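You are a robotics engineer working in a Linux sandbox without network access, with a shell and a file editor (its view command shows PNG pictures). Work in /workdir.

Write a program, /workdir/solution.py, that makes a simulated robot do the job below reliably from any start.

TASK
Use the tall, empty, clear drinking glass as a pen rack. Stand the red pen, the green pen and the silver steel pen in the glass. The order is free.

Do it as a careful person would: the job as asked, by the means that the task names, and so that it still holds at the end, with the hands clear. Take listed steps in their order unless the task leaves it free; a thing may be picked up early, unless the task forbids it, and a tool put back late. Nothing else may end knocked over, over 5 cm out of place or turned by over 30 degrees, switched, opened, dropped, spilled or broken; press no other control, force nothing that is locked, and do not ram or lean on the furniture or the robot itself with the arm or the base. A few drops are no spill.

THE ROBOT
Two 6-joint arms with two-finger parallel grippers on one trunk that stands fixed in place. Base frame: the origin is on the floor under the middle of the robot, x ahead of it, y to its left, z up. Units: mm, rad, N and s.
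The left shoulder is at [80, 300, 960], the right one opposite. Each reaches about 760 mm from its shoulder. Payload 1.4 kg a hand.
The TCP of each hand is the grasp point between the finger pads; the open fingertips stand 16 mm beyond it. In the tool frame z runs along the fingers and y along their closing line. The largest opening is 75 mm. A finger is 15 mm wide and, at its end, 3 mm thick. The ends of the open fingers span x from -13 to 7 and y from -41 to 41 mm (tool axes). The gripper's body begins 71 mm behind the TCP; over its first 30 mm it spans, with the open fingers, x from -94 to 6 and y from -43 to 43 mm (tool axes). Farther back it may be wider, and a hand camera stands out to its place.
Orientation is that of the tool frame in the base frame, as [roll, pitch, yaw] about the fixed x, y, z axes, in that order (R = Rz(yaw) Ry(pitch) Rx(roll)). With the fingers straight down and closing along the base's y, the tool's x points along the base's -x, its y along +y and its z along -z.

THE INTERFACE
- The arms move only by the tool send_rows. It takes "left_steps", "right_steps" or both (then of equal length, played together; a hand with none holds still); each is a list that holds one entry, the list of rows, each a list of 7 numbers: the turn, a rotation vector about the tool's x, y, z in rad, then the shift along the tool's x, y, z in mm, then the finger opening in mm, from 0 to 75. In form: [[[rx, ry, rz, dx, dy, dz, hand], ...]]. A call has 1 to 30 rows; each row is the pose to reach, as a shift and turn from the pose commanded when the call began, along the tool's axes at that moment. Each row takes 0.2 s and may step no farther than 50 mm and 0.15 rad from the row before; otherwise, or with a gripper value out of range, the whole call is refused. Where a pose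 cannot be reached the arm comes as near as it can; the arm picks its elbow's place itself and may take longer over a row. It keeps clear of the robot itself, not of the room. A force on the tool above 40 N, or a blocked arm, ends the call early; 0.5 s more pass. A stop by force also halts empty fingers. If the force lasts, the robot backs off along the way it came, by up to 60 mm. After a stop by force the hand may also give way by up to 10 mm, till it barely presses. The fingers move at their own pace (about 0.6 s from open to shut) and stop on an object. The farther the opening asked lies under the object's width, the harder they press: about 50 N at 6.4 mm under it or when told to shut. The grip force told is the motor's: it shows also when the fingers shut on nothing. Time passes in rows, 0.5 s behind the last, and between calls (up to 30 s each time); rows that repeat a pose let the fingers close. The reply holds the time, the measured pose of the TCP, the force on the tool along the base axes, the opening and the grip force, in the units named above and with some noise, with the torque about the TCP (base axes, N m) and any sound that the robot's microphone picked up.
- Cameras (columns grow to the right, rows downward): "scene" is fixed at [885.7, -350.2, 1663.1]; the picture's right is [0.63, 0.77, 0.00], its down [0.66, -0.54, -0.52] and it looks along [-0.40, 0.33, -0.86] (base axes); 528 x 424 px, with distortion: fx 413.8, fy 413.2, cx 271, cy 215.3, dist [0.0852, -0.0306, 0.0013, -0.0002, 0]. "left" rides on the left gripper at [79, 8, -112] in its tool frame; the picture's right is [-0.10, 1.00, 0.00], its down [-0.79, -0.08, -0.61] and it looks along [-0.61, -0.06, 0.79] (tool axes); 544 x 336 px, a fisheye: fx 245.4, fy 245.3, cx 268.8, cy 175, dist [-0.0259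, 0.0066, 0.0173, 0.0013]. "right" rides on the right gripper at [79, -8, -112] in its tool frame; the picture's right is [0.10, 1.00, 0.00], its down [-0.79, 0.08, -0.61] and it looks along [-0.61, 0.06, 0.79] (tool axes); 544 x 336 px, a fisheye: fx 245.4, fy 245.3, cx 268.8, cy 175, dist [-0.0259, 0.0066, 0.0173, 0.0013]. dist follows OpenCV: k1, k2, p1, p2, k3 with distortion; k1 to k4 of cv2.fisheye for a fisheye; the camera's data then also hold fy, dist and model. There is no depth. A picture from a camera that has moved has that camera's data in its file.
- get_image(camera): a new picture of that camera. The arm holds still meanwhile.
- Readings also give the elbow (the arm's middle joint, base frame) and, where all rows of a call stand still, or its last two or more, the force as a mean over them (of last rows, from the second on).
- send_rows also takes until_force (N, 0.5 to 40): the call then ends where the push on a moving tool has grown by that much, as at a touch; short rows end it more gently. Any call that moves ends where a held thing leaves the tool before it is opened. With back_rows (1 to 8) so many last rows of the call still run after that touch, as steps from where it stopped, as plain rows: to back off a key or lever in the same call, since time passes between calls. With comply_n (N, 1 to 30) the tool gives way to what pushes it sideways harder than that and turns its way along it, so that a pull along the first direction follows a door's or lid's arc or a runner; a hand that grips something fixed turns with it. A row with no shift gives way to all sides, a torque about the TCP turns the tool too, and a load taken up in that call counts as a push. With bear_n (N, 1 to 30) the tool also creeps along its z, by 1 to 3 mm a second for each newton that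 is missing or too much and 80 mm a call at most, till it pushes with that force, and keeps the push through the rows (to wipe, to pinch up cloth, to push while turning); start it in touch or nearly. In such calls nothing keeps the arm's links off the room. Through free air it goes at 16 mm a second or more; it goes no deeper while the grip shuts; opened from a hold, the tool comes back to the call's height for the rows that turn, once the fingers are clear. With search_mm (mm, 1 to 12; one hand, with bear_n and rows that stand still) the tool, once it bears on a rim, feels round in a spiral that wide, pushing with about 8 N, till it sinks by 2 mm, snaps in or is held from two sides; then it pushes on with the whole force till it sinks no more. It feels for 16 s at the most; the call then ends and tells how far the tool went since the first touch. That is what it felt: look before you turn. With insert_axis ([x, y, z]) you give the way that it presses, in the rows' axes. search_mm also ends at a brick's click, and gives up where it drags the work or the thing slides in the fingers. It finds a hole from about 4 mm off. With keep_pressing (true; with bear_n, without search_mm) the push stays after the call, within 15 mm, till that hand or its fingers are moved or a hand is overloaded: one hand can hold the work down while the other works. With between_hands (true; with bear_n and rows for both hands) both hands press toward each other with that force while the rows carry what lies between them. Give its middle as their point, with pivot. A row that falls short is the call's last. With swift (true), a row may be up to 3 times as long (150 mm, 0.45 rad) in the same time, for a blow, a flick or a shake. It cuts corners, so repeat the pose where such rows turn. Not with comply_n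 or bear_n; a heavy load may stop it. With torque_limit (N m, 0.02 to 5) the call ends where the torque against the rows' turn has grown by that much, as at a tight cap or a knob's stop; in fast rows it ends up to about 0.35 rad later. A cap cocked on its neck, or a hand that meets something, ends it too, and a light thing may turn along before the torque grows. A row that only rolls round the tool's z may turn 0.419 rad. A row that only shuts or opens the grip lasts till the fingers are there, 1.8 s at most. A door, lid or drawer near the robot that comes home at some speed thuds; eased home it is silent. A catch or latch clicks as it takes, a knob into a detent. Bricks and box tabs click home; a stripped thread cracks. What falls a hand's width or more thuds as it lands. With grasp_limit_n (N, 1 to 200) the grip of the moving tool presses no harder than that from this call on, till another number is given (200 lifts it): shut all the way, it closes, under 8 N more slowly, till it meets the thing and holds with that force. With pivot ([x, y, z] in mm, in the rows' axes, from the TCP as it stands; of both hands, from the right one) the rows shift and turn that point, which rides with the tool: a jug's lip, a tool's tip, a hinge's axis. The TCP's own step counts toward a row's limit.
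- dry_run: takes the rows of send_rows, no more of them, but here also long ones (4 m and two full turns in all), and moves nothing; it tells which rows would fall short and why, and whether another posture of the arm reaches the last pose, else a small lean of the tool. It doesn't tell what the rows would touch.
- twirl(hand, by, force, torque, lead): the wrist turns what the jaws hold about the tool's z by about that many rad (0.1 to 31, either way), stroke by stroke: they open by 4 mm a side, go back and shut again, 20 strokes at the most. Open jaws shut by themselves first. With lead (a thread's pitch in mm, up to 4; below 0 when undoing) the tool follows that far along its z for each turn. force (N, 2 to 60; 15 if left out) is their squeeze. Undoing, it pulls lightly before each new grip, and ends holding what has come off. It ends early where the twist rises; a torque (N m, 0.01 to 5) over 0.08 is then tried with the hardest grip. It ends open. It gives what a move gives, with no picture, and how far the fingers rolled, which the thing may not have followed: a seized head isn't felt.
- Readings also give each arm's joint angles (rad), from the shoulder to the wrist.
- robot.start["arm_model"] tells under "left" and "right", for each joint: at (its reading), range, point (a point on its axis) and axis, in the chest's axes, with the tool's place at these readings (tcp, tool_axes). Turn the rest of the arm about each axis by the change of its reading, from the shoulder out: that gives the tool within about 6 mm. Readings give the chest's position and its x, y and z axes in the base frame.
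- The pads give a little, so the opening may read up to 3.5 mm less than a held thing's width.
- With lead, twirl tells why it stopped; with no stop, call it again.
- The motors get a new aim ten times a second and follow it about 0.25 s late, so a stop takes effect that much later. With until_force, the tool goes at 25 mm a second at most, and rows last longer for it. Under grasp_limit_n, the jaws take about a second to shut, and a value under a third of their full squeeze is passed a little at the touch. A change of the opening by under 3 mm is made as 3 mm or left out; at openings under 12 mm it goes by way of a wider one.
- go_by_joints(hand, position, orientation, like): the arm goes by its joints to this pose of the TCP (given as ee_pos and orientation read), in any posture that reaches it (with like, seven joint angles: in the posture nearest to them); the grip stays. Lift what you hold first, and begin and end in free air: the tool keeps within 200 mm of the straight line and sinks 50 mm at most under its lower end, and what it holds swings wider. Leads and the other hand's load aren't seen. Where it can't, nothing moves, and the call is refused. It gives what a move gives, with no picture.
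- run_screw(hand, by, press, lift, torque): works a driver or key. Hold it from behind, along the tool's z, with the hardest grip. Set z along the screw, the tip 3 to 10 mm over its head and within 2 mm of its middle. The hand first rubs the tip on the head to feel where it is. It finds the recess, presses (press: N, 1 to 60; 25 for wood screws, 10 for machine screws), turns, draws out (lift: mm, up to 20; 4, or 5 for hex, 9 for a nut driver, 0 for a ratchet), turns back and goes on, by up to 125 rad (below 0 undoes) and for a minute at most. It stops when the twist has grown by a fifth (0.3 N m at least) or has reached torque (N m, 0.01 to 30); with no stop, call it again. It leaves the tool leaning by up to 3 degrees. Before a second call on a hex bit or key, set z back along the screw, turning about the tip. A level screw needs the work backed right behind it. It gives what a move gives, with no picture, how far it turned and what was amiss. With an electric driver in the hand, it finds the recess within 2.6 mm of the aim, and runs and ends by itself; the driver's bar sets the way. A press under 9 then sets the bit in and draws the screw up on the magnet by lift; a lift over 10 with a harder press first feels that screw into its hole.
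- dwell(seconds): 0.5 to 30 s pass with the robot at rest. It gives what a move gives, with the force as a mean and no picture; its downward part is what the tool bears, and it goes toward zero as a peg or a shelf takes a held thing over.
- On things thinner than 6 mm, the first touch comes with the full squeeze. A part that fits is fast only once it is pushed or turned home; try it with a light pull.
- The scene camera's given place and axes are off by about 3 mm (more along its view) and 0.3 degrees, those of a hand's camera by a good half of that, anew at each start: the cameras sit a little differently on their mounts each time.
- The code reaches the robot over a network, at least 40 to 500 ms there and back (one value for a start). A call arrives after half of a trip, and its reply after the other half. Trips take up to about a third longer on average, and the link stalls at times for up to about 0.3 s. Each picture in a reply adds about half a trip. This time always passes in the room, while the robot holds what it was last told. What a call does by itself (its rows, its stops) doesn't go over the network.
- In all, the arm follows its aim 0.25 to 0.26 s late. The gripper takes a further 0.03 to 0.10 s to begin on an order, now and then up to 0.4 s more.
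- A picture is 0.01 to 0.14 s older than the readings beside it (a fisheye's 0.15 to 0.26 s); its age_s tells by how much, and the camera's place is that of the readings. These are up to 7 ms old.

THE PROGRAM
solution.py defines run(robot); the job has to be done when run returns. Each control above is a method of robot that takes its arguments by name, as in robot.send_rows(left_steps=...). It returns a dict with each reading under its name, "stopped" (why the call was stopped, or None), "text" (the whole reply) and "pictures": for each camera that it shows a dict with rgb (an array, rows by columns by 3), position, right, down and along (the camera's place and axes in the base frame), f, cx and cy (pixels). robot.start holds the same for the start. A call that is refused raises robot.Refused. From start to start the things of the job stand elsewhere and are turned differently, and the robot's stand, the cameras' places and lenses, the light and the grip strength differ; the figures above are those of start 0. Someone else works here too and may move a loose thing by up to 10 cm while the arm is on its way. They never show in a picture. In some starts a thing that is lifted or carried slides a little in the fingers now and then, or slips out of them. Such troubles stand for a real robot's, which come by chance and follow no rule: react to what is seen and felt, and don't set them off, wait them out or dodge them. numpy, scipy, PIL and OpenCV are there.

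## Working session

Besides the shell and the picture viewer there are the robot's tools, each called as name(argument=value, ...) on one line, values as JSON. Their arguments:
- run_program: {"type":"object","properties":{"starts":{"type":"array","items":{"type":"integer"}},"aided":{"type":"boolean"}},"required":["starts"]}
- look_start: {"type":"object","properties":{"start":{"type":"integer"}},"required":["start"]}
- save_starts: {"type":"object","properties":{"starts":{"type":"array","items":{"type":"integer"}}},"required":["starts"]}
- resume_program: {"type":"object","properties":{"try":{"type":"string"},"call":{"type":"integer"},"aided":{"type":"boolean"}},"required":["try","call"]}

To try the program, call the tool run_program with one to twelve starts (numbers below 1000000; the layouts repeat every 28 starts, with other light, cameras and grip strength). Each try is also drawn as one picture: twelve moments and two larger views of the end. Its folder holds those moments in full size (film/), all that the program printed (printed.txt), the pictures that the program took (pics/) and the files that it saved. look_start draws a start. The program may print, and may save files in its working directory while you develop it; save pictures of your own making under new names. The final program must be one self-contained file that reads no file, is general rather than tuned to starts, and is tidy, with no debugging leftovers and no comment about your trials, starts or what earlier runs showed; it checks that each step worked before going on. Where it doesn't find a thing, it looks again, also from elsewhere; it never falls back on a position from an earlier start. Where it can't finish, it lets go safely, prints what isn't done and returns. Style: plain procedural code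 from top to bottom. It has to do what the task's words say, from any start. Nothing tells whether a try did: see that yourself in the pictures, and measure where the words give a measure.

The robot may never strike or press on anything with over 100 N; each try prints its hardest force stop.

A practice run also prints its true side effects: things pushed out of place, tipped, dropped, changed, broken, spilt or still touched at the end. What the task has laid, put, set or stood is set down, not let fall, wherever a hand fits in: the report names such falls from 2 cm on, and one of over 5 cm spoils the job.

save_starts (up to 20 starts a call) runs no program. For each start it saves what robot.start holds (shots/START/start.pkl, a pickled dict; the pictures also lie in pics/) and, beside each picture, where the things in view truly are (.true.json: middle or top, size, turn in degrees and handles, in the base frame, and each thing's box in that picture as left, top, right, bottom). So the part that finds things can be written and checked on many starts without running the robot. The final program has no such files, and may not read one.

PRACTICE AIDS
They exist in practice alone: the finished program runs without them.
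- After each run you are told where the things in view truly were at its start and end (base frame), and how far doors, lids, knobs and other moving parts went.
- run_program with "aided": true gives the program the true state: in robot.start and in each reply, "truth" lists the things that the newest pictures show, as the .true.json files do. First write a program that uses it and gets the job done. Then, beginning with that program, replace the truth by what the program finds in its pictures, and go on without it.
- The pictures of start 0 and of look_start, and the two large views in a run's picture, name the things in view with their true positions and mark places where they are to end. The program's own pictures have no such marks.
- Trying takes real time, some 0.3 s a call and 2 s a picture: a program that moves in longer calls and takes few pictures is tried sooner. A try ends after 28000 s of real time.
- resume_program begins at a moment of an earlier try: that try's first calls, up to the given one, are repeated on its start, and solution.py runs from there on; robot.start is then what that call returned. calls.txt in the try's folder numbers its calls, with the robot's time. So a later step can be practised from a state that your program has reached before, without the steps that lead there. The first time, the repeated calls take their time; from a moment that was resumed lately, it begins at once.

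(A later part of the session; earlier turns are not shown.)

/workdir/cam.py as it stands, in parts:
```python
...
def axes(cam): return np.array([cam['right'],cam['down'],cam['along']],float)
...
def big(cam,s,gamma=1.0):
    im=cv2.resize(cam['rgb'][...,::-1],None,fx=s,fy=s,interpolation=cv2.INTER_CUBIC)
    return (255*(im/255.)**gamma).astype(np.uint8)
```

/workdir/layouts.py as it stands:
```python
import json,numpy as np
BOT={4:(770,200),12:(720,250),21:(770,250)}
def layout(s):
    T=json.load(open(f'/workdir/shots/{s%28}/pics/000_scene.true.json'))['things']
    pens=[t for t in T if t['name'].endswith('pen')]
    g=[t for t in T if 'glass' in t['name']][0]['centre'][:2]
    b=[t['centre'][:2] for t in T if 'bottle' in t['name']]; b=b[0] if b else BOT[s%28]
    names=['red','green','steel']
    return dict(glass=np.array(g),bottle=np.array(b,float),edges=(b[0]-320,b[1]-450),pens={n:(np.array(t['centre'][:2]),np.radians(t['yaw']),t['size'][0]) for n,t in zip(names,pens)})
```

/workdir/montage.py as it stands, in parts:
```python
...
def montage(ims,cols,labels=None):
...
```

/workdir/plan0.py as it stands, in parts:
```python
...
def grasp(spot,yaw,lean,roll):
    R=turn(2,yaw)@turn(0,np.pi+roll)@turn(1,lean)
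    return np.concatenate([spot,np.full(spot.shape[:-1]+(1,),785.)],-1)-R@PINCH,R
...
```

```bash
mkdir -p /workdir/src; cd /workdir/src; cat > a_head.py <<'E'
"""Stand the red, the green and the steel pen in the drinking glass.

A pen is pinched near one end, swung upright, lowered to the floor of the glass and let go.
One that lies out of reach of that grasp is first laid down nearer to the robot.
Units are mm and rad, in the base frame unless a comment says otherwise.
"""
import cv2
import numpy as np
from scipy.spatial.transform import Rotation

# The things of the job.
TABLE = 780.0
PEN_LENGTH = {"steel": 124.0, "red": 142.0, "green": 142.0}
PEN_RADIUS = 5.0
RIM, RIM_RADIUS = TABLE + 115.0, 38.0
FLOOR, FOOT_RADIUS = TABLE + 10.0, 31.0
CAP, CAP_RADIUS, BOTTLE_RADIUS = TABLE + 216.0, 16.0, 33.0

# The arms: joints are base, shoulder, elbow, wrist pitch, wrist yaw and roll.
SIDE = {"left": 1.0, "right": -1.0}
BASE = {"left": np.array([60.0, 300.0, 960.0]), "right": np.array([60.0, -300.0, 960.0])}
SHOULDER, UPPER_ARM, FOREARM, FOREARM_BEND, WRIST_LINK = 20.0, 264.0, 252.2, 0.2402, 74.0
WRIST_TO_TCP = np.array([44.0, 0.0, 166.3])
JOINT_LOW = np.array([-1.6, -1.4, 0.24, -1.536, -1.536, -2.059])
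JOINT_HIGH = np.array([1.6, 2.059, 3.0, 1.536, 1.536, 2.059])

# The hand, in tool axes: where a pen's axis crosses the pads, and balls (x, y, z, r) that cover it.
PINCH = np.array([0.0, 0.0, 10.5])
HAND_BALLS = np.array(
    [(x, side * y, z, r) for side in (-1, 1) for x, y, z, r in
     [(-8, 18, -20, 14), (-32, 18, -38, 15), (-3, 30, -55, 10), (-45, 30, -58, 12),
      (-84, 30, -62, 10), (-4, 33, -88, 12), (-84, 33, -88, 12)]]
    + [(-44, 0, -120, 33), (-44, 0, -166, 36), (40, 0, -120, 10), (87, 0, -122, 24)], float)
END_GRIP = 22.0
OPEN, AJAR, SHUT = 40.0, 22.0, 0.0
UP = np.array([0.0, 0.0, 1.0])
DEG = np.pi / 180


class Setback(Exception):
    """A step did not work, and the job has to be looked at afresh."""


E
cat > b_geom.py <<'E'
# ---------------------------------------------------------------- geometry

def turn(axis, angle):
    """Rotation matrices about the x, y or z axis (0, 1, 2)."""
    angle = np.asarray(angle, float)
    i, j = (axis + 1) % 3, (axis + 2) % 3
    rot = np.zeros(angle.shape + (3, 3))
    rot[..., axis, axis] = 1
    rot[..., i, i] = rot[..., j, j] = np.cos(angle)
    rot[..., j, i] = np.sin(angle)
    rot[..., i, j] = -np.sin(angle)
    return rot


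def heading(yaw):
    return np.stack([np.cos(yaw), np.sin(yaw)], -1)


def at_height(xy, z):
    xy = np.asarray(xy, float)
    return np.concatenate([xy, np.broadcast_to(z, xy.shape[:-1])[..., None]], -1)


def norm(v):
    return np.linalg.norm(v, axis=-1)


def combinations(*values):
    return [g.ravel() for g in np.meshgrid(*values, indexing="ij")]


def gap_to_segment(points, a, b):
    share = np.clip((points - a) @ (b - a) / ((b - a) @ (b - a)), 0, 1)
    return norm(points - a - share[..., None] * (b - a))


def forward(hand, q):
    """The tool's pose at these joint angles, and points on the links behind it."""
    swing, shoulder, elbow, pitch, yaw, roll = np.moveaxis(q, -1, 0)
    plane = turn(2, swing)
    elbow_at = BASE[hand] + SHOULDER * plane[..., 0] + UPPER_ARM * (plane @ turn(1, shoulder))[..., 2]
    pitch_at = elbow_at + FOREARM * (plane @ turn(1, shoulder + elbow - FOREARM_BEND))[..., 2]
    link = plane @ turn(1, shoulder + elbow + pitch)
    wrist = pitch_at + WRIST_LINK * link[..., 2]
    rot = link @ turn(0, yaw) @ turn(2, roll)
    links = [wrist - 62 * link[..., 0]] + [pitch_at + s * (elbow_at - pitch_at) for s in (0, 0.3, 0.6, 1)]
    return wrist + rot @ WRIST_TO_TCP, rot, np.stack(links, -2)


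def inverse(hand, pos, rot):
    """Joint angles for a tool pose, and about how many mm it lies inside the arm's reach."""
    wrist = pos - rot @ WRIST_TO_TCP - BASE[hand]
    swing = np.arctan2(wrist[..., 1], wrist[..., 0])
    local = turn(2, -swing) @ rot
    slope = np.arctan2(local[..., 0, 2], local[..., 2, 2]) % (2 * np.pi)
    yaw = -np.arcsin(np.clip(local[..., 1, 2], -1, 1))
    roll = np.arctan2(local[..., 1, 0], local[..., 1, 1])
    out = norm(wrist[..., :2]) - SHOULDER - WRIST_LINK * np.sin(slope)
    up = wrist[..., 2] - WRIST_LINK * np.cos(slope)
    span = np.hypot(out, up)
    bend = np.arccos(np.clip((span**2 - UPPER_ARM**2 - FOREARM**2) / (2 * UPPER_ARM * FOREARM), -1, 1))
    shoulder = np.arctan2(out, up) - np.arctan2(FOREARM * np.sin(bend), UPPER_ARM + FOREARM * np.cos(bend))
    elbow = bend + FOREARM_BEND
    q = np.stack([swing, shoulder, elbow, slope - shoulder - elbow, yaw, roll], -1)
    joint_room = 150 * np.minimum(q - JOINT_LOW, JOINT_HIGH - q).min(-1)
    return q, np.minimum(joint_room, UPPER_ARM + FOREARM - span)


def arm_balls(hand, q, extra=np.zeros((0, 4))):
    """Centres and radii of balls that cover the arm, with extra ones given in tool axes."""
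    pos, rot, links = forward(hand, q)
    balls = np.vstack([HAND_BALLS, extra])
    centres = pos[..., None, :] + balls[:, :3] @ np.swapaxes(rot, -1, -2)
    return np.concatenate([centres, links], -2), np.r_[balls[:, 3], 42, 48, 38, 38, 48]


def clearance(centres, radii, posts):
    """Least gap from the balls to the table and to upright posts (xy, radius, top)."""
    gap = centres[..., 2] - TABLE
    for xy, radius, top in posts:
        beside, above = norm(centres[..., :2] - xy) - radius, centres[..., 2] - top
        outside = np.hypot(np.maximum(beside, 0), np.maximum(above, 0))
        gap = np.minimum(gap, outside + np.minimum(np.maximum(beside, above), 0))
    return (gap - radii).min(-1)


E
cat > d_plan.py <<'E'
# ---------------------------------------------------------------- planning

def posts_of(world, with_glass=True):
    posts = [(world["bottle"], BOTTLE_RADIUS, CAP)] if world["bottle"] is not None else []
    if with_glass:
        posts.append((world["glass"], RIM_RADIUS + 2, RIM))
        posts += [(top[:2], 12.0, top[2] + 5) for _, top in world["standing"].values()]
    return posts


def pen_ends(name, pen):
    half = heading(pen["yaw"]) * PEN_LENGTH[name] / 2
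    return pen["xy"] - half, pen["xy"] + half


def held_balls(grasp):
    """Balls over the fingertips and over the pen that they hold, in tool axes."""
    tips = [(0, -15, 8, 9), (0, 15, 8, 9)]
    if grasp is None:
        return np.array(tips, float)
    along = np.linspace(grasp["ahead"] - PEN_LENGTH[grasp["name"]], grasp["ahead"], 10)
    points = PINCH + along[:, None] * pen_in_tool(grasp["lean"])
    return np.vstack([tips, np.c_[points, np.full(len(along), PEN_RADIUS)]])


def pen_in_tool(lean):
    return np.array([np.cos(lean), 0.0, np.sin(lean)])


def grasp_pose(spot, yaw, lean, roll):
    """The tool over a lying pen: x toward yaw, fingers leaning that way, rolled about the pen."""
    rot = turn(2, yaw) @ turn(0, np.pi + roll) @ turn(1, lean)
    return at_height(spot, TABLE + PEN_RADIUS) - rot @ PINCH, rot


def hover_offset(rot):
    return 30 * UP - 18 * rot[..., 2]


def grasp_cost(world, name, hand, spot, yaw, lean, roll):
    """How awkward it is to pinch or lay a pen at these spots; infinite where it can't be done."""
    pos, rot = grasp_pose(spot, yaw, lean, roll)
    q, room = inverse(hand, pos, rot)
    room = np.minimum(room, inverse(hand, pos + hover_offset(rot), rot)[1])
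    usable = (room > 5) & (spot > world["corner"] + 8).all(-1)
    gap = np.zeros(len(spot))
    gap[usable] = clearance(*arm_balls(hand, q[usable]), posts_of(world))
    for other, pen in world["lying"].items():
        if other != name:
            gap = np.minimum(gap, gap_to_segment(spot, *pen_ends(other, pen)) - 16)
    cost = 0.12 * (roll / DEG)**2 + 1.5 * np.maximum(16 - room, 0) + 1.5 * np.maximum(24 - gap, 0)
    return np.where(usable & (gap > 6), cost, np.inf)


def upright_pose(lean, ahead, tip, yaw, slant, tilt=0.0):
    """The tool, facing yaw, with the pen's end at tip and its top slanted back and tilted right."""
    rot = turn(2, yaw) @ turn(0, tilt) @ turn(1, np.pi / 2 + lean - slant)
    return tip - rot @ (PINCH + ahead * pen_in_tool(lean)), rot


def plan_entry(world, hand, lean, ahead):
    """The easiest way (cost, yaw, slant) for this hand to hold a pen upright over the glass."""
    toward = world["glass"] - BASE[hand][:2]
    swerve, slant = combinations(np.arange(-30, 31, 10) * DEG, np.arange(0, 21, 4) * DEG)
    yaw = np.arctan2(toward[1], toward[0]) + swerve
    room = gap = np.inf
    for height in (RIM + 40, FLOOR):
        q, spare = inverse(hand, *upright_pose(lean, ahead, at_height(world["glass"], height), yaw, slant))
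        room = np.minimum(room, spare)
        gap = np.minimum(gap, clearance(*arm_balls(hand, q), posts_of(world, with_glass=False)))
    cost = (0.1 * abs(swerve) + 1.2 * slant + np.maximum(22 * DEG - lean + slant, 0)) / DEG
    cost += 1.5 * np.maximum(20 - room, 0) + np.maximum(35 - gap, 0)
    cost[(room < 5) | (gap < 12)] = np.inf
    best = np.argmin(cost)
    return cost[best], yaw[best], slant[best]


def standing_grasps(world, name, xy, yaw):
    """For pens lying at xy with their lower end toward yaw: the best grasp that can stand them up."""
    ahead = PEN_LENGTH[name] - END_GRIP
    spot = xy - heading(yaw) * (PEN_LENGTH[name] / 2 - END_GRIP)
    best = np.full(len(xy), np.inf)
    grasps = np.zeros((len(xy), 3))
    for hand in SIDE:
        for lean in np.arange(0, 31, 5) * DEG:
            entry = plan_entry(world, hand, lean, ahead)[0]
            for roll in np.arange(-12, 13, 4) * DEG if np.isfinite(entry) else ():
                cost = entry + grasp_cost(world, name, hand, spot, yaw, lean, roll)
                grasps[cost < best] = SIDE[hand], lean, roll
                best = np.minimum(best, cost)
    return best, grasps


def plan_standing(world, name):
    """The grasp that takes a lying pen straight to the glass, or None."""
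    pen = world["lying"][name]
    yaws = pen["yaw"] + np.array([0, np.pi])
    costs, grasps = standing_grasps(world, name, np.array([pen["xy"]] * 2), yaws)
    best = np.argmin(costs)
    if not np.isfinite(costs[best]):
        return None
    side, lean, roll = grasps[best]
    return {"name": name, "hand": "left" if side > 0 else "right", "yaw": yaws[best], "lean": lean,
            "roll": roll, "ahead": PEN_LENGTH[name] - END_GRIP, "cost": costs[best]}


def free_places(world, name):
    """Places (xy, yaw) on the near part of the table where this pen may be laid."""
    front = world["corner"][0]
    x, y, yaw = combinations(front + np.arange(35, 170, 22), np.arange(-300, 380, 25), np.arange(0, 360, 15) * DEG)
    xy = np.c_[x, y]
    body = xy[:, None] + heading(yaw)[:, None] * np.linspace(-0.5, 0.5, 9)[:, None] * PEN_LENGTH[name]
    free = (body > world["corner"] + 28).all((1, 2))
    for post, radius, _ in posts_of(world):
        free &= norm(body - post).min(1) > radius + 40
    for other, pen in world["lying"].items():
        if other != name:
            free &= gap_to_segment(body, *pen_ends(other, pen)).min(1) > 40
    return xy[free], yaw[free]


def plan_fetching(world, name):
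    """A grasp for a lying pen and a better place to lay it, or None."""
    pen, length = world["lying"][name], PEN_LENGTH[name]
    xy, yaw = free_places(world, name)
    half_turn = np.minimum(standing_grasps(world, name, xy, yaw)[0], standing_grasps(world, name, xy, yaw + np.pi)[0])
    if not np.isfinite(half_turn).any():
        return None
    goal = xy[np.argmin(half_turn)]
    worth = np.where(np.isfinite(half_turn), np.minimum(half_turn, 100), 100 + 0.3 * norm(xy - goal))
    flip, lean, roll, shift = combinations([0, np.pi], np.arange(-45, 31, 5) * DEG, np.arange(-20, 21, 5) * DEG,
                                           np.array([-1, -0.5, 0, 0.5, 1]) * (length / 2 - END_GRIP))
    best = None
    for hand in SIDE:
        spot = pen["xy"] + heading(pen["yaw"] + flip) * shift[:, None]
        costs = grasp_cost(world, name, hand, spot, pen["yaw"] + flip, lean, roll) + 0.1 * abs(lean / DEG) + 0.1 * abs(shift)
        for i in np.argsort(costs)[:25]:
            if not np.isfinite(costs[i]):
                break
            for lay_roll in np.array([-12, 0, 12]) * DEG:
                spots = xy + heading(yaw) * shift[i]
                total = costs[i] + worth + 0.5 * grasp_cost(world, name, hand, spots, yaw, lean[i], lay_roll)
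                total += 0.01 * norm(xy - pen["xy"])
                j = np.argmin(total)
                if np.isfinite(total[j]) and (best is None or total[j] < best["cost"]):
                    best = {"name": name, "hand": hand, "yaw": pen["yaw"] + flip[i], "lean": lean[i], "roll": roll[i],
                            "ahead": length / 2 - shift[i], "cost": total[j], "place": (xy[j], yaw[j], lay_roll)}
    return best


def plan_route(world, hand, start, goal, other_q, grasp):
    """Joint angles along a short way from start to goal that keeps clear of everything."""
    def drawn_back(q, rise, pull):
        pos, rot, _ = forward(hand, q)
        via, room = inverse(hand, pos + rise * UP - pull * at_height(heading(q[0]), 0), rot)
        return via if room > 3 else q

    steps = [(0, 0), (40, 0), (80, 20), (40, 80), (140, 50), (90, 140), (200, 100), (170, 200)]
    other_centres, other_radii = arm_balls("right" if hand == "left" else "left", other_q)
    best_cost, best = np.inf, None
    for first in [drawn_back(start, *step) for step in steps]:
        for second in [drawn_back(goal, *step) for step in steps]:
            corners = [start, first, second, goal]
            legs = [np.linspace(a, b, int(abs(b - a).max() / 0.04) + 2)[1:] for a, b in zip(corners, corners[1:])]
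            path = np.vstack([start] + legs)
            centres, radii = arm_balls(hand, path, held_balls(grasp))
            to_other = (norm(centres[:, :, None] - other_centres) - other_radii).min(-1) - radii
            gap = np.minimum(clearance(centres, radii, posts_of(world)), to_other.min(-1) - 15)
            travel = np.r_[0, norm(np.diff(centres, axis=0)).max(-1)]
            cost = travel @ (1 + (np.maximum(45 - gap, 0) / 8)**2)
            if gap.min() > min(10, gap[0] - 2, gap[-1] - 2) and cost < best_cost:
                best_cost, best = cost, path
    if best is None:
        raise Setback(f"no clear way for the {hand} hand")
    return best


E
cat > e_move.py <<'E'
# ---------------------------------------------------------------- moving

def tool_pose(rig, hand):
    read = rig["read"]
    return np.array(read[hand + "_ee_pos"]), Rotation.from_euler("xyz", read[hand + "_orientation"]).as_matrix()


def joint_angles(rig, hand):
    return inverse(hand, *tool_pose(rig, hand))[0]


def follow(rig, hand, positions, rotations, **options):
    """Lead the tool through these poses from where it is; tells whether the call was stopped."""
    pos, rot = tool_pose(rig, hand)
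    for first in range(0, len(positions), 30):
        ps, rs = positions[first:first + 30], rotations[first:first + 30]
        rows = np.c_[Rotation.from_matrix(rot.T @ rs).as_rotvec(), (ps - pos) @ rot, np.full(len(ps), rig["grip"][hand])]
        rig["read"] = rig["robot"].send_rows(**{hand + "_steps": [rows.tolist()]}, **options)
        trace(rig, hand, 'follow', len(rows), (tool_pose(rig, hand)[0] - ps[-1]).round(1), options)  # DEV
        if rig["read"]["stopped"]:
            return True
        pos, rot = ps[-1], rs[-1]
    return False


def glide(rig, hand, pos, rot, step=15.0, **options):
    """Move the tool along a straight line, in rows of at most this step."""
    start, start_rot = tool_pose(rig, hand)
    twist = Rotation.from_matrix(start_rot.T @ rot).as_rotvec()
    count = int(max(norm(pos - start) / step, norm(twist) / 0.07)) + 1
    share = np.arange(1, count + 1)[:, None] / count
    return follow(rig, hand, start + share * (pos - start), start_rot @ Rotation.from_rotvec(share * twist).as_matrix(), **options)


def settle(rig, hand, pos, rot, within=2.5):
    """Go to a near pose and take up what the soft joints lag behind."""
    for _ in range(3):
        if norm(tool_pose(rig, hand)[0] - pos) < within:
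            break
        if glide(rig, hand, pos, rot):
            raise Setback(f"the {hand} hand was stopped: {rig['read']['stopped']}")


def travel(rig, world, hand, pos, rot):
    """Go to a far pose around whatever stands in the way."""
    goal, room = inverse(hand, pos, rot)
    if room < 0:
        raise Setback(f"out of the {hand} arm's reach")
    other_q = joint_angles(rig, "right" if hand == "left" else "left")
    path = plan_route(world, hand, joint_angles(rig, hand), goal, other_q, rig["held"][hand])
    positions, rotations, _ = forward(hand, path)
    twists = Rotation.from_matrix(np.swapaxes(rotations[:-1], 1, 2) @ rotations[1:]).magnitude()
    rows = np.r_[0, np.cumsum(np.maximum(norm(np.diff(positions, axis=0)) / 32, twists / 0.11) + 1e-6)]
    share = np.linspace(0, 1, int(rows[-1] * 1.2) + 3)[1:]
    eased = rows[-1] * (share - 0.7 * np.sin(np.pi * share) * np.cos(np.pi * share) / np.pi * 0.5)
    positions, rotations, _ = forward(hand, np.stack([np.interp(eased, rows, joint) for joint in path.T], -1))
    if follow(rig, hand, positions, rotations, **({})):
        raise Setback(f"the {hand} hand was stopped: {rig['read']['stopped']}")


def set_grip(rig, hand, opening, rows=3):
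    rig["grip"][hand] = opening
    pos, rot = tool_pose(rig, hand)
    follow(rig, hand, np.array([pos] * rows), np.array([rot] * rows))


def park_pose(hand):
    rot = turn(2, 0.35 * SIDE[hand]) @ turn(1, np.pi - 0.2) @ turn(2, 0.6 * SIDE[hand])
    return np.array([310.0, 400.0 * SIDE[hand], 960.0]), rot


def look(rig, camera):
    reply = rig["robot"].get_image(camera=camera)
    keep(rig, camera, reply)  # DEV
    return reply["pictures"][camera]


E
cat > x_dev.py <<'E'
import pickle  # DEV
LOG = []  # DEV
TAG = ['']  # DEV


def trace(rig, hand, *what):  # DEV
    r = rig['read']  # DEV
    print('   ', hand[0], 't', r['clock'], *what, 'at', r[hand + '_ee_pos'], 'F', r[hand + '_force'], 'open', r[hand + '_opening'], r[hand + '_gripper_force'], r['stopped'] or '', [l for l in r['text'].split('\n') if 'sound' in l.lower()] or '')  # DEV


def keep(rig, camera, reply):  # DEV
    LOG.append({'tag': TAG[0], 'camera': camera, 'cam': reply['pictures'][camera], 'truth': reply.get('truth'), 'read': {k: v for k, v in rig['read'].items() if k not in ('pictures', 'text', 'truth')}, 'held': {h: g and dict(g) for h, g in rig['held'].items()}})  # DEV


def tag(t):  # DEV
    TAG[0] = t  # DEV
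    print('--', t, len(LOG))  # DEV


def dump():  # DEV
    pickle.dump(LOG, open('log.pkl', 'wb'))  # DEV


E
cd /workdir; cat > tmp/plantest.py <<'E'
import sys,time; sys.path.insert(0,'.')
exec(''.join(open('src/'+f).read() for f in ['a_head.py','b_geom.py','d_plan.py']))
from layouts import layout
for s in (map(int,sys.argv[1:]) if sys.argv[1:] else range(28)):
    L=layout(s); w=dict(glass=L['glass'],bottle=L['bottle'],corner=np.array(L['edges']),standing={},lying={n:dict(xy=p[0],yaw=p[1]) for n,p in L['pens'].items()})
    t=time.time(); out=[]
    for n in ['steel','red','green']:
        o=n[0]+':'
        for k in range(4):
            g=plan_standing(w,n)
            if g is None or g['cost']>45:
                f=plan_fetching(w,n)
                if f and (g is None or f['cost']+20<g['cost']):
                    o+='F%s(%d,%d,%d)>(%d,%d,%d) '%(f['hand'][0],round(f['lean']/DEG),round(f['roll']/DEG),f['cost'],*f['place'][0],f['place'][1]/DEG); w['lying'][n]=dict(xy=f['place'][0],yaw=f['place'][1]); continue
            o+='S%s(%d,%d,%d)'%(g['hand'][0],round(g['lean']/DEG),round(g['roll']/DEG),g['cost']) if g else 'NONE'; break
        del w['lying'][n]; out.append(o)
    print(s,'%.0fs'%(time.time()-t),' | '.join(out),flush=True)
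E
python3 tmp/plantest.py
```

```text
0 2s s:Fl(-25,0,38)>(507,0,90) Sr(15,0,31) | r:Fl(-20,0,34)>(485,-25,90) Sr(5,0,26) | g:Fr(-30,15,70)>(595,-175,135) Sr(5,0,26)
1 3s s:Fl(-10,0,17)>(479,150,225) Sl(20,0,12) | r:Fl(-10,0,17)>(501,250,239) Sl(20,0,12) | g:Fr(-30,0,21)>(545,0,210) Sl(20,0,12)
2 0s s:Sr(20,0,12) | r:Sl(20,0,12) | g:Sr(20,0,12)
3 2s s:Sl(20,0,12) | r:Fl(-35,5,30)>(567,125,225) Sl(20,0,12) | g:Fr(-10,0,17)>(523,-150,135) Sr(20,0,12)
4 3s s:Fl(-25,0,61)>(507,0,90) Sl(15,0,54) | r:Fl(-15,0,43)>(573,300,119) Sl(20,0,39) | g:Fr(-35,0,57)>(551,-25,270) Sl(20,0,39)
5 1s s:Sr(20,0,12) | r:Sl(15,0,26) | g:Fr(-30,0,29)>(567,-150,135) Sr(15,0,15)
6 3s s:Sr(20,0,12) | r:Fl(-30,0,21)>(517,-25,150) Sr(20,0,12) | g:Fr(-15,0,17)>(517,-200,90) Sr(20,0,12)
7 1s s:Sl(15,0,15) | r:Sl(10,0,18) | g:Fr(-20,15,64)>(567,-150,255) Sr(15,0,15)
8 2s s:Fr(-15,0,45)>(529,-125,119) Sr(20,0,40) | r:Fl(-20,0,38)>(485,-25,90) Sr(10,0,29) | g:Fr(-40,-10,66)>(595,-150,135) Sr(10,0,29)
9 3s s:Fr(-15,0,17)>(501,-75,150) Sr(20,0,12) | r:Fl(-10,0,17)>(545,175,90) Sl(20,0,12) | g:Fr(-20,0,18)>(567,-175,135) Sr(20,0,12)
10 2s s:Sr(20,0,12) | r:Sl(15,-12,39) | g:Fr(-15,0,17)>(523,-75,150) Sr(20,0,12)
11 0s s:Sr(15,0,15) | r:Sl(20,0,12) | g:Sr(15,0,16)
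12 2s s:Sl(15,8,27) | r:Fl(-10,0,17)>(545,325,255) Sl(20,0,12) | g:Fr(-30,20,89)>(501,-75,195) Sl(20,0,12)
13 1s s:Sl(25,0,13) | r:Sl(20,0,12) | g:Fr(-25,0,19)>(567,-125,255) Sr(20,0,12)
14 0s s:Sr(20,0,12) | r:Sl(20,0,12) | g:Sr(20,0,12)
15 0s s:Sl(10,0,28) | r:Sl(20,0,28) | g:Sr(20,0,12)
16 1s s:Sl(20,0,12) | r:Fl(-10,0,17)>(501,350,285) Sl(20,0,12) | g:Sr(20,0,12)
17 2s s:Sl(15,0,43) | r:Fl(-10,0,18)>(457,125,105) Sr(20,0,12) | g:Fr(-15,0,17)>(545,-125,255) Sr(20,0,12)
18 3s s:Sr(15,0,17) | r:Fl(-30,0,27)>(567,150,225) Sl(10,0,18) | g:Fr(-35,0,30)>(567,-100,135) Sr(10,0,18)
19 1s s:Sl(25,0,18) | r:Sl(15,0,15) | g:Fr(-35,0,28)>(529,0,270) Sl(15,0,15)
20 4s s:Fr(-30,0,28)>(529,100,225) Sl(15,0,15) | r:Fr(-30,0,24)>(551,25,210) Sl(15,0,15) | g:Fr(-35,0,34)>(529,0,270) Sl(15,0,15)
21 2s s:Fl(-15,0,44)>(551,175,105) Sl(20,0,39) | r:Fl(-15,0,34)>(573,325,119) Sl(10,0,29) | g:Fr(-25,0,37)>(507,0,270) Sl(10,0,29)
22 2s s:Sr(20,0,12) | r:Sr(20,0,12) | g:Fr(-10,0,17)>(473,-200,255) Sr(20,0,12)
23 3s s:Sl(15,0,31) | r:Fl(-10,0,21)>(429,125,105) Sr(15,0,15) | g:Fr(-10,0,20)>(517,-125,135) Sr(15,0,15)
24 1s s:Sl(20,0,12) | r:Fl(-10,0,17)>(495,275,239) Sl(20,0,12) | g:Sr(20,0,12)
25 1s s:Sr(20,-4,16) | r:Sl(25,0,13) | g:Fr(-40,0,32)>(567,-125,135) Sr(20,0,12)
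26 1s s:Sl(10,0,30) | r:Sl(5,0,26) | g:Fr(-10,0,23)>(545,-200,135) Sr(10,0,18)
27 2s s:Sl(20,0,13) | r:Fl(-20,0,23)>(567,200,239) Sl(15,0,15) | g:Fr(-20,0,23)>(457,-100,255) Sl(15,0,15)
```

```bash
cd /workdir/src; cat > t_aided1.py <<'E'
def truth_world(rig, world):
    T = rig["robot"].get_image(camera="scene")["truth"]
    for t in T:
        if "glass" in t["name"]:
            world["glass"] = np.array(t["centre"][:2])
        if "bottle" in t["name"]:
            world["bottle"] = np.array(t["centre"][:2])
    pens = [t for t in T if t["name"].endswith("pen")]
    print('truth', [(t['centre'], t['yaw'], t['tilt']) for t in pens], world['glass'])
    if len(pens) == 3:
        world["lying"] = {n: {"xy": np.array(t["centre"][:2]), "yaw": t["yaw"] * DEG} for n, t in zip(["red", "green", "steel"], pens) if t["centre"][2] < 792}


def touch(rig, hand, pos, rot):
    glide(rig, hand, pos - 14 * UP, rot, step=4, until_force=7)
    print('touch dz', (tool_pose(rig, hand)[0] - pos).round(1))


def pick(rig, world, g):
    hand, name = g["hand"], g["name"]
    pen = world["lying"][name]
    spot = pen["xy"] + heading(g["yaw"]) * (PEN_LENGTH[name] / 2 - g["ahead"])
    pos, rot = grasp_pose(spot, g["yaw"], g["lean"], g["roll"])
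    rig["grip"][hand] = OPEN
    travel(rig, world, hand, pos + hover_offset(rot), rot)
    settle(rig, hand, pos + hover_offset(rot), rot)
    tag('hover ' + name); look(rig, hand); look(rig, 'scene')
    glide(rig, hand, pos + 16 * UP, rot)
    tag('low ' + name); look(rig, hand)
    touch(rig, hand, pos, rot)
    tag('touch ' + name); look(rig, hand)
    set_grip(rig, hand, SHUT, 4)
    rig["held"][hand] = g
    tag('shut ' + name); look(rig, hand)
    glide(rig, hand, pos + hover_offset(rot), rot)
    tag('lifted ' + name); look(rig, hand); look(rig, 'scene')
    del world["lying"][name]


def lay(rig, world, g):
    hand, name = g["hand"], g["name"]
    xy, yaw, roll = g["place"]
    pos, rot = grasp_pose(xy + heading(yaw) * (PEN_LENGTH[name] / 2 - g["ahead"]), yaw, g["lean"], roll)
    travel(rig, world, hand, pos + hover_offset(rot), rot)
    settle(rig, hand, pos + hover_offset(rot), rot)
    glide(rig, hand, pos + 16 * UP, rot)
    touch(rig, hand, pos, rot)
    set_grip(rig, hand, AJAR + 4)
    rig["held"][hand] = None
    glide(rig, hand, pos + hover_offset(rot), rot)
    tag('laid ' + name); look(rig, hand)
    world["lying"][name] = {"xy": xy, "yaw": yaw}


def watch_pose(world, hand, other_yaw):
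    best = None
    toward = world["glass"] - BASE[hand][:2]
    yaw, far, dip = combinations(np.arctan2(toward[1], toward[0]) + np.arange(-40, 41, 10) * DEG, np.arange(380, 561, 30), np.array([30, 38, 46]) * DEG)
    rot = turn(2, yaw) @ turn(1, np.pi / 2 + dip + 20 * DEG)
    sight = at_height(heading(yaw) * np.cos(dip)[:, None], -np.sin(dip))
    pos = at_height(world["glass"], RIM + 20) - far[:, None] * sight - rot @ np.array([79, 0, -112.])
    q, room = inverse(hand, pos, rot)
    cost = far * 0.2 - 60 * abs(np.sin(yaw - other_yaw))
    cost[(room < 10) | (clearance(*arm_balls(hand, q), posts_of(world)) < 40)] = np.inf
    i = np.argmin(cost)
    return pos[i], rot[i]


def stand(rig, world, g):
    hand, name = g["hand"], g["name"]
    other = "left" if hand == "right" else "right"
    _, yaw, slant = plan_entry(world, hand, g["lean"], g["ahead"])
    k = len(world["standing"])
    lane = heading(yaw + np.pi / 2) * [0, 15, -15][k] - heading(yaw) * 5
    tip = at_height(world["glass"] + lane, RIM + 40)
    pos, rot = upright_pose(g["lean"], g["ahead"], tip, yaw, slant)
    travel(rig, world, hand, pos, rot)
    settle(rig, hand, pos, rot)
    rig["grip"][other] = 75
    travel(rig, world, other, *watch_pose(world, other, yaw))
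    tag('above ' + name); look(rig, hand); look(rig, other); look(rig, 'scene')
    glide(rig, hand, pos - 90 * UP, rot)
    settle(rig, hand, pos - 90 * UP, rot)
    tag('half ' + name); look(rig, hand); look(rig, other); look(rig, 'scene')
    glide(rig, hand, pos - 125 * UP, rot)
    glide(rig, hand, pos - 150 * UP, rot, step=4, until_force=5)
    print('tip z', tool_pose(rig, hand)[0][2] - pos[2] + tip[2])
    tag('bottom ' + name); look(rig, hand); look(rig, other); look(rig, 'scene')
    set_grip(rig, hand, AJAR + 4)
    rig["held"][hand] = None
    tag('released ' + name); look(rig, hand); look(rig, other); look(rig, 'scene')
    p, _ = tool_pose(rig, hand)
    glide(rig, hand, p - 60 * rot[:, 2] + 30 * UP, rot)
    tag('back ' + name); look(rig, hand); look(rig, other); look(rig, 'scene')
    world["standing"][name] = (at_height(world["glass"], FLOOR), at_height(world["glass"], 925))
    travel(rig, world, other, *park_pose(other))


def run(robot):
    rig = {"robot": robot, "read": robot.start, "grip": {"left": 75.0, "right": 75.0}, "held": {"left": None, "right": None}}
    world = {"standing": {}, "bottle": None}
    try:
        truth_world(rig, world)
        world["corner"] = world["bottle"] - [320, 450]
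        for name in PEN_LENGTH:
            for k in range(3):
                truth_world(rig, world)
                g = plan_standing(world, name)
                if g is None or (g["cost"] > 45 and k == 0):
                    f = plan_fetching(world, name)
                    if f and (g is None or f["cost"] + 20 < g["cost"]):
                        g = f
                print(g)
                other = "left" if g["hand"] == "right" else "right"
                if norm(tool_pose(rig, other)[0] - park_pose(other)[0]) > 30:
                    travel(rig, world, other, *park_pose(other))
                pick(rig, world, g)
                if "place" in g:
                    lay(rig, world, g)
                else:
                    stand(rig, world, g)
                travel(rig, world, g["hand"], *park_pose(g["hand"]))
                if "place" not in g:
                    break
        tag('end'); look(rig, 'scene')
    finally:
        dump()
E
cat a_head.py b_geom.py d_plan.py e_move.py x_dev.py t_aided1.py > ../solution.py; cd ..; python3 -c "
exec(open('solution.py').read())
for h in SIDE: print(inverse(h,*park_pose(h)))"
```

```text
(array([ 0.2888604 , -0.05234676,  1.94634242,  1.04796083, -0.0121393 ,
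        0.54007617]), np.float64(73.20587563361389))
(array([-0.2888604 , -0.05234676,  1.94634242,  1.04796083,  0.0121393 ,
       -0.54007617]), np.float64(73.20587563361389))
```

run_program(starts=[2], aided=true)

```text
start 2: the program ran to its end; ended at 142 s after 127 calls; force stops 0; side effects: none; picture: runs/004_start2/film.png
truly, at the start (base frame, mm): pen middle [367.0, 69.0, 785.0], turned 93.0 degrees; drinking glass middle [591.0, 42.0, 838.0], turned 91.0 degrees; pen middle [574.0, -183.0, 785.0], turned 67.0 degrees; steel pen middle [416.0, -130.0, 785.0], turned 82.0 degrees; water bottle middle [670.0, 200.0, 886.0], turned -90.0 degrees; foil pouch middle [680.0, 330.0, 782.0], turned -95.0 degrees; lid middle [670.0, 200.0, 990.0], turned -90.0 degrees; foil pouch middle [680.0, 440.0, 782.0], turned -86.0 degrees; sponge middle [675.0, 565.0, 796.0]
truly, at the end (base frame, mm): pen middle [602.0, 65.0, 860.0], turned 7.0 degrees; drinking glass middle [589.0, 42.0, 838.0], turned 85.0 degrees; pen middle [594.0, 32.0, 860.0], turned -63.0 degrees; steel pen middle [594.0, 39.0, 844.0], turned -135.0 degrees; lid middle [670.0, 200.0, 990.0], turned -90.0 degrees; foil pouch middle [680.0, 440.0, 782.0], turned -86.0 degrees; foil pouch middle [680.0, 330.0, 782.0], turned -95.0 degrees; water bottle middle [670.0, 200.0, 886.0], turned -90.0 degrees; sponge middle [675.0, 565.0, 796.0]
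truly, parts that move: sealer arm turns from 0 (shut) to 24 (open) degrees: -0 at the start, -0 to -0 on the way, -0 at the end
42.5] F [-10.2, 0.7, 0.5] open 40.0 0.1  
-- hover green 44
    r t 102.5 follow 3 [2.9 1.6 2.9] {} at [556.4, -229.8, 813.8] F [0.6, -0.4, 2.1] open 40.0 0.1  
-- low green 46
    r t 104.8 follow 9 [ 2.7  1.2 18.9] {'until_force': 7} at [556.2, -230.2, 799.8] F [1.1, 0.2, -0.2] open 40.0 0.0 stopped in row 8 (right hand): the force on the tool changed by as much as was asked; the commanded pose now lies on the row's line, as far along as the tool got 
touch dz [2.7 1.2 4.9]
-- touch green 47
    r t 106.6 follow 4 [-1.   0.2 -0.1] {} at [555.2, -230.0, 799.7] F [-3.3, -0.3, -0.1] open 10.8 54.8  
-- shut green 48
    r t 108.1 follow 3 [ -3.1   1.3 -10.1] {} at [547.9, -235.8, 831.7] F [4.4, -0.4, -3.1] open 10.8 55.1  
-- lifted green 49
    r t 115.2 follow 30 [-0.6  1.1 -4.8] {} at [569.8, 4.0, 1118.9] F [8.5, 4.7, 3.7] open 10.8 54.9  
    r t 117.1 follow 6 [-4.8  0.2 15. ] {} at [579.9, 21.5, 1073.6] F [1.3, 0.9, 2.7] open 10.8 55.0  
    r t 118.1 follow 2 [-0.5  0.4 -1.7] {} at [584.2, 21.7, 1056.9] F [-0.5, 0.0, 2.0] open 10.8 55.5  
    l t 121.3 follow 12 [0.6 1.7 1.7] {} at [479.7, 206.7, 1071.7] F [-9.5, 0.5, -6.6] open 74.5 0.1  
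-- above green 51
    r t 123.6 follow 6 [4.9 1.1 2.3] {} at [589.6, 22.4, 970.9] F [2.3, 2.1, 1.7] open 10.8 54.9  
    r t 124.5 follow 1 [ 0.9 -2.1 -8.7] {} at [585.6, 19.2, 959.9] F [5.8, 3.5, 0.3] open 10.8 55.1  
    r t 125.3 follow 1 [-1.   0.2 -9. ] {} at [583.7, 21.5, 959.6] F [4.9, 2.8, -2.5] open 10.8 55.4  
    r t 126.2 follow 1 [-1.9 -0.  -4.1] {} at [582.8, 21.3, 964.5] F [1.6, 0.8, -4.1] open 10.8 54.7  
-- half green 54
    r t 127.9 follow 3 [ 1.1  1.8 22.3] {} at [585.8, 23.1, 955.9] F [-0.3, -0.6, 2.8] open 10.8 55.3  
    r t 129.1 follow 12 [ 0.2  0.8 36.7] {'until_force': 5} at [584.9, 22.1, 945.3] F [-5.0, -3.1, -2.5] open 10.8 55.4 stopped in row 3 (right hand): the force on the tool changed by as much as was asked; the commanded pose now lies on the row's line, as far along as the tool got 
tip z 821.7087884950804
-- bottom green 57
    r t 131.1 follow 3 [ 0.1 -0.1  0.2] {} at [585.0, 22.0, 945.5] F [-2.4, -2.0, -0.3] open 25.9 0.1  
-- released green 60
    r t 133.4 follow 6 [2.7 3.  0.5] {} at [540.4, -5.6, 996.5] F [4.9, 3.0, -0.2] open 25.9 0.0  
-- back green 63
    l t 137.2 follow 12 [ 0.  -2.7 -0.3] {} at [310.0, 397.3, 959.7] F [-0.3, -1.0, -0.3] open 74.5 0.1  
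    r t 142.0 follow 20 [ 1.4 -0.2  5.3] {} at [311.4, -400.2, 965.3] F [-1.5, -0.4, -2.3] open 25.9 0.1  
-- end 66
```

View /workdir/runs/004_start2/film.png

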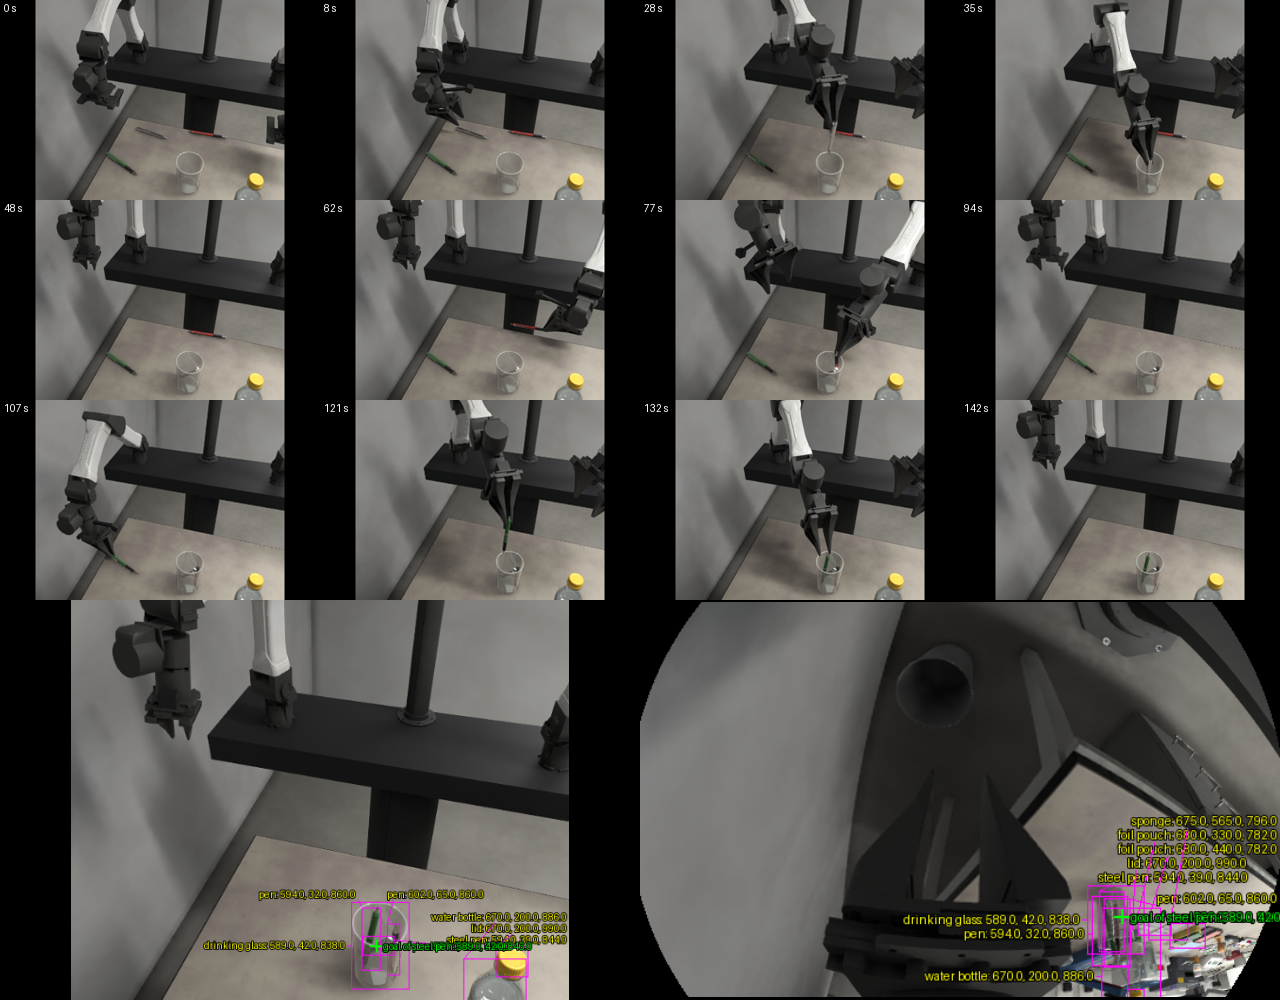

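```bash
cd /workdir; grep -v "^--" runs/004_start2/printed.txt | grep -E "until|tip z|touch|truth|name" | cut -c1-150; cat > showlog.py <<'E'
import sys,pickle,re
from cam import *; from montage import montage
run,pat,camera=sys.argv[1:4]; cols=int(sys.argv[4]) if len(sys.argv)>4 else 3
L=pickle.load(open(f'runs/{run}/log.pkl','rb'))
sel=[(i,e) for i,e in enumerate(L) if re.search(pat,e['tag']) and re.search(camera,e['camera'])]
cv2.imwrite('tmp/m1.png',montage([big(e['cam'],1) for i,e in sel],cols,[f"{i} {e['tag']} {e['camera']}" for i,e in sel]))
E
python3 showlog.py 004_start2 'hover|touch|lifted' 'left|right'
```

```text
truth [([367.0, 69.0, 785.0], 93.0, 0), ([574.0, -183.0, 785.0], 67.0, 0), ([416.0, -130.0, 785.0], 82.0, 0)] [591.  42.]
truth [([367.0, 69.0, 785.0], 93.0, 0), ([574.0, -183.0, 785.0], 67.0, 0), ([416.0, -130.0, 785.0], 82.0, 0)] [591.  42.]
{'name': 'steel', 'hand': 'right', 'yaw': np.float64(1.4311699866353502), 'lean': np.float64(0.3490658503988659), 'roll': np.float64(0.0), 'ahead': 10
    r t 12.1 follow 10 [-0.6  0.1 19. ] {'until_force': 7} at [409.3, -173.1, 799.9] F [-0.6, -0.2, -0.3] open 40.0 0.1 stopped in row 9 (right hand):
touch dz [-0.6  0.1  5. ]
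    r t 34.9 follow 7 [4.3 1.5 9.8] {'until_force': 5} at [582.8, 35.4, 900.4] F [-0.3, -0.1, 4.6] open 11.1 55.4  
tip z 794.8087884950804
truth [([367.0, 69.0, 785.0], 93.0, 0), ([574.0, -183.0, 785.0], 67.0, 0), ([590.0, 43.0, 844.0], -121.0, 62)] [589.  41.]
{'name': 'red', 'hand': 'left', 'yaw': np.float64(4.76474885794452), 'lean': np.float64(0.3490658503988659), 'roll': np.float64(0.0), 'ahead': 120.0, 
    l t 58.2 follow 8 [-0.8 -1.5 22.8] {'until_force': 7} at [363.4, 120.0, 803.7] F [0.7, 1.1, -0.1] open 40.0 0.1 stopped in row 5 (left hand): the 
touch dz [-0.8 -1.5  8.8]
    l t 80.7 follow 8 [10.  -3.6 28.7] {'until_force': 5} at [592.2, 57.4, 937.3] F [0.8, 0.8, 0.4] open 7.8 54.6 stopped in row 8 (left hand): the fo
tip z 813.7087884950804
truth [([602.0, 65.0, 860.0], 6.0, 84), ([574.0, -183.0, 785.0], 67.0, 0), ([594.0, 38.0, 844.0], -135.0, 63)] [589.  42.]
{'name': 'green', 'hand': 'right', 'yaw': np.float64(1.1693705988362009), 'lean': np.float64(0.3490658503988659), 'roll': np.float64(0.0), 'ahead': 12
    r t 104.8 follow 9 [ 2.7  1.2 18.9] {'until_force': 7} at [556.2, -230.2, 799.8] F [1.1, 0.2, -0.2] open 40.0 0.0 stopped in row 8 (right hand): t
touch dz [2.7 1.2 4.9]
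    r t 129.1 follow 12 [ 0.2  0.8 36.7] {'until_force': 5} at [584.9, 22.1, 945.3] F [-5.0, -3.1, -2.5] open 10.8 55.4 stopped in row 3 (right hand):
tip z 821.7087884950804
```

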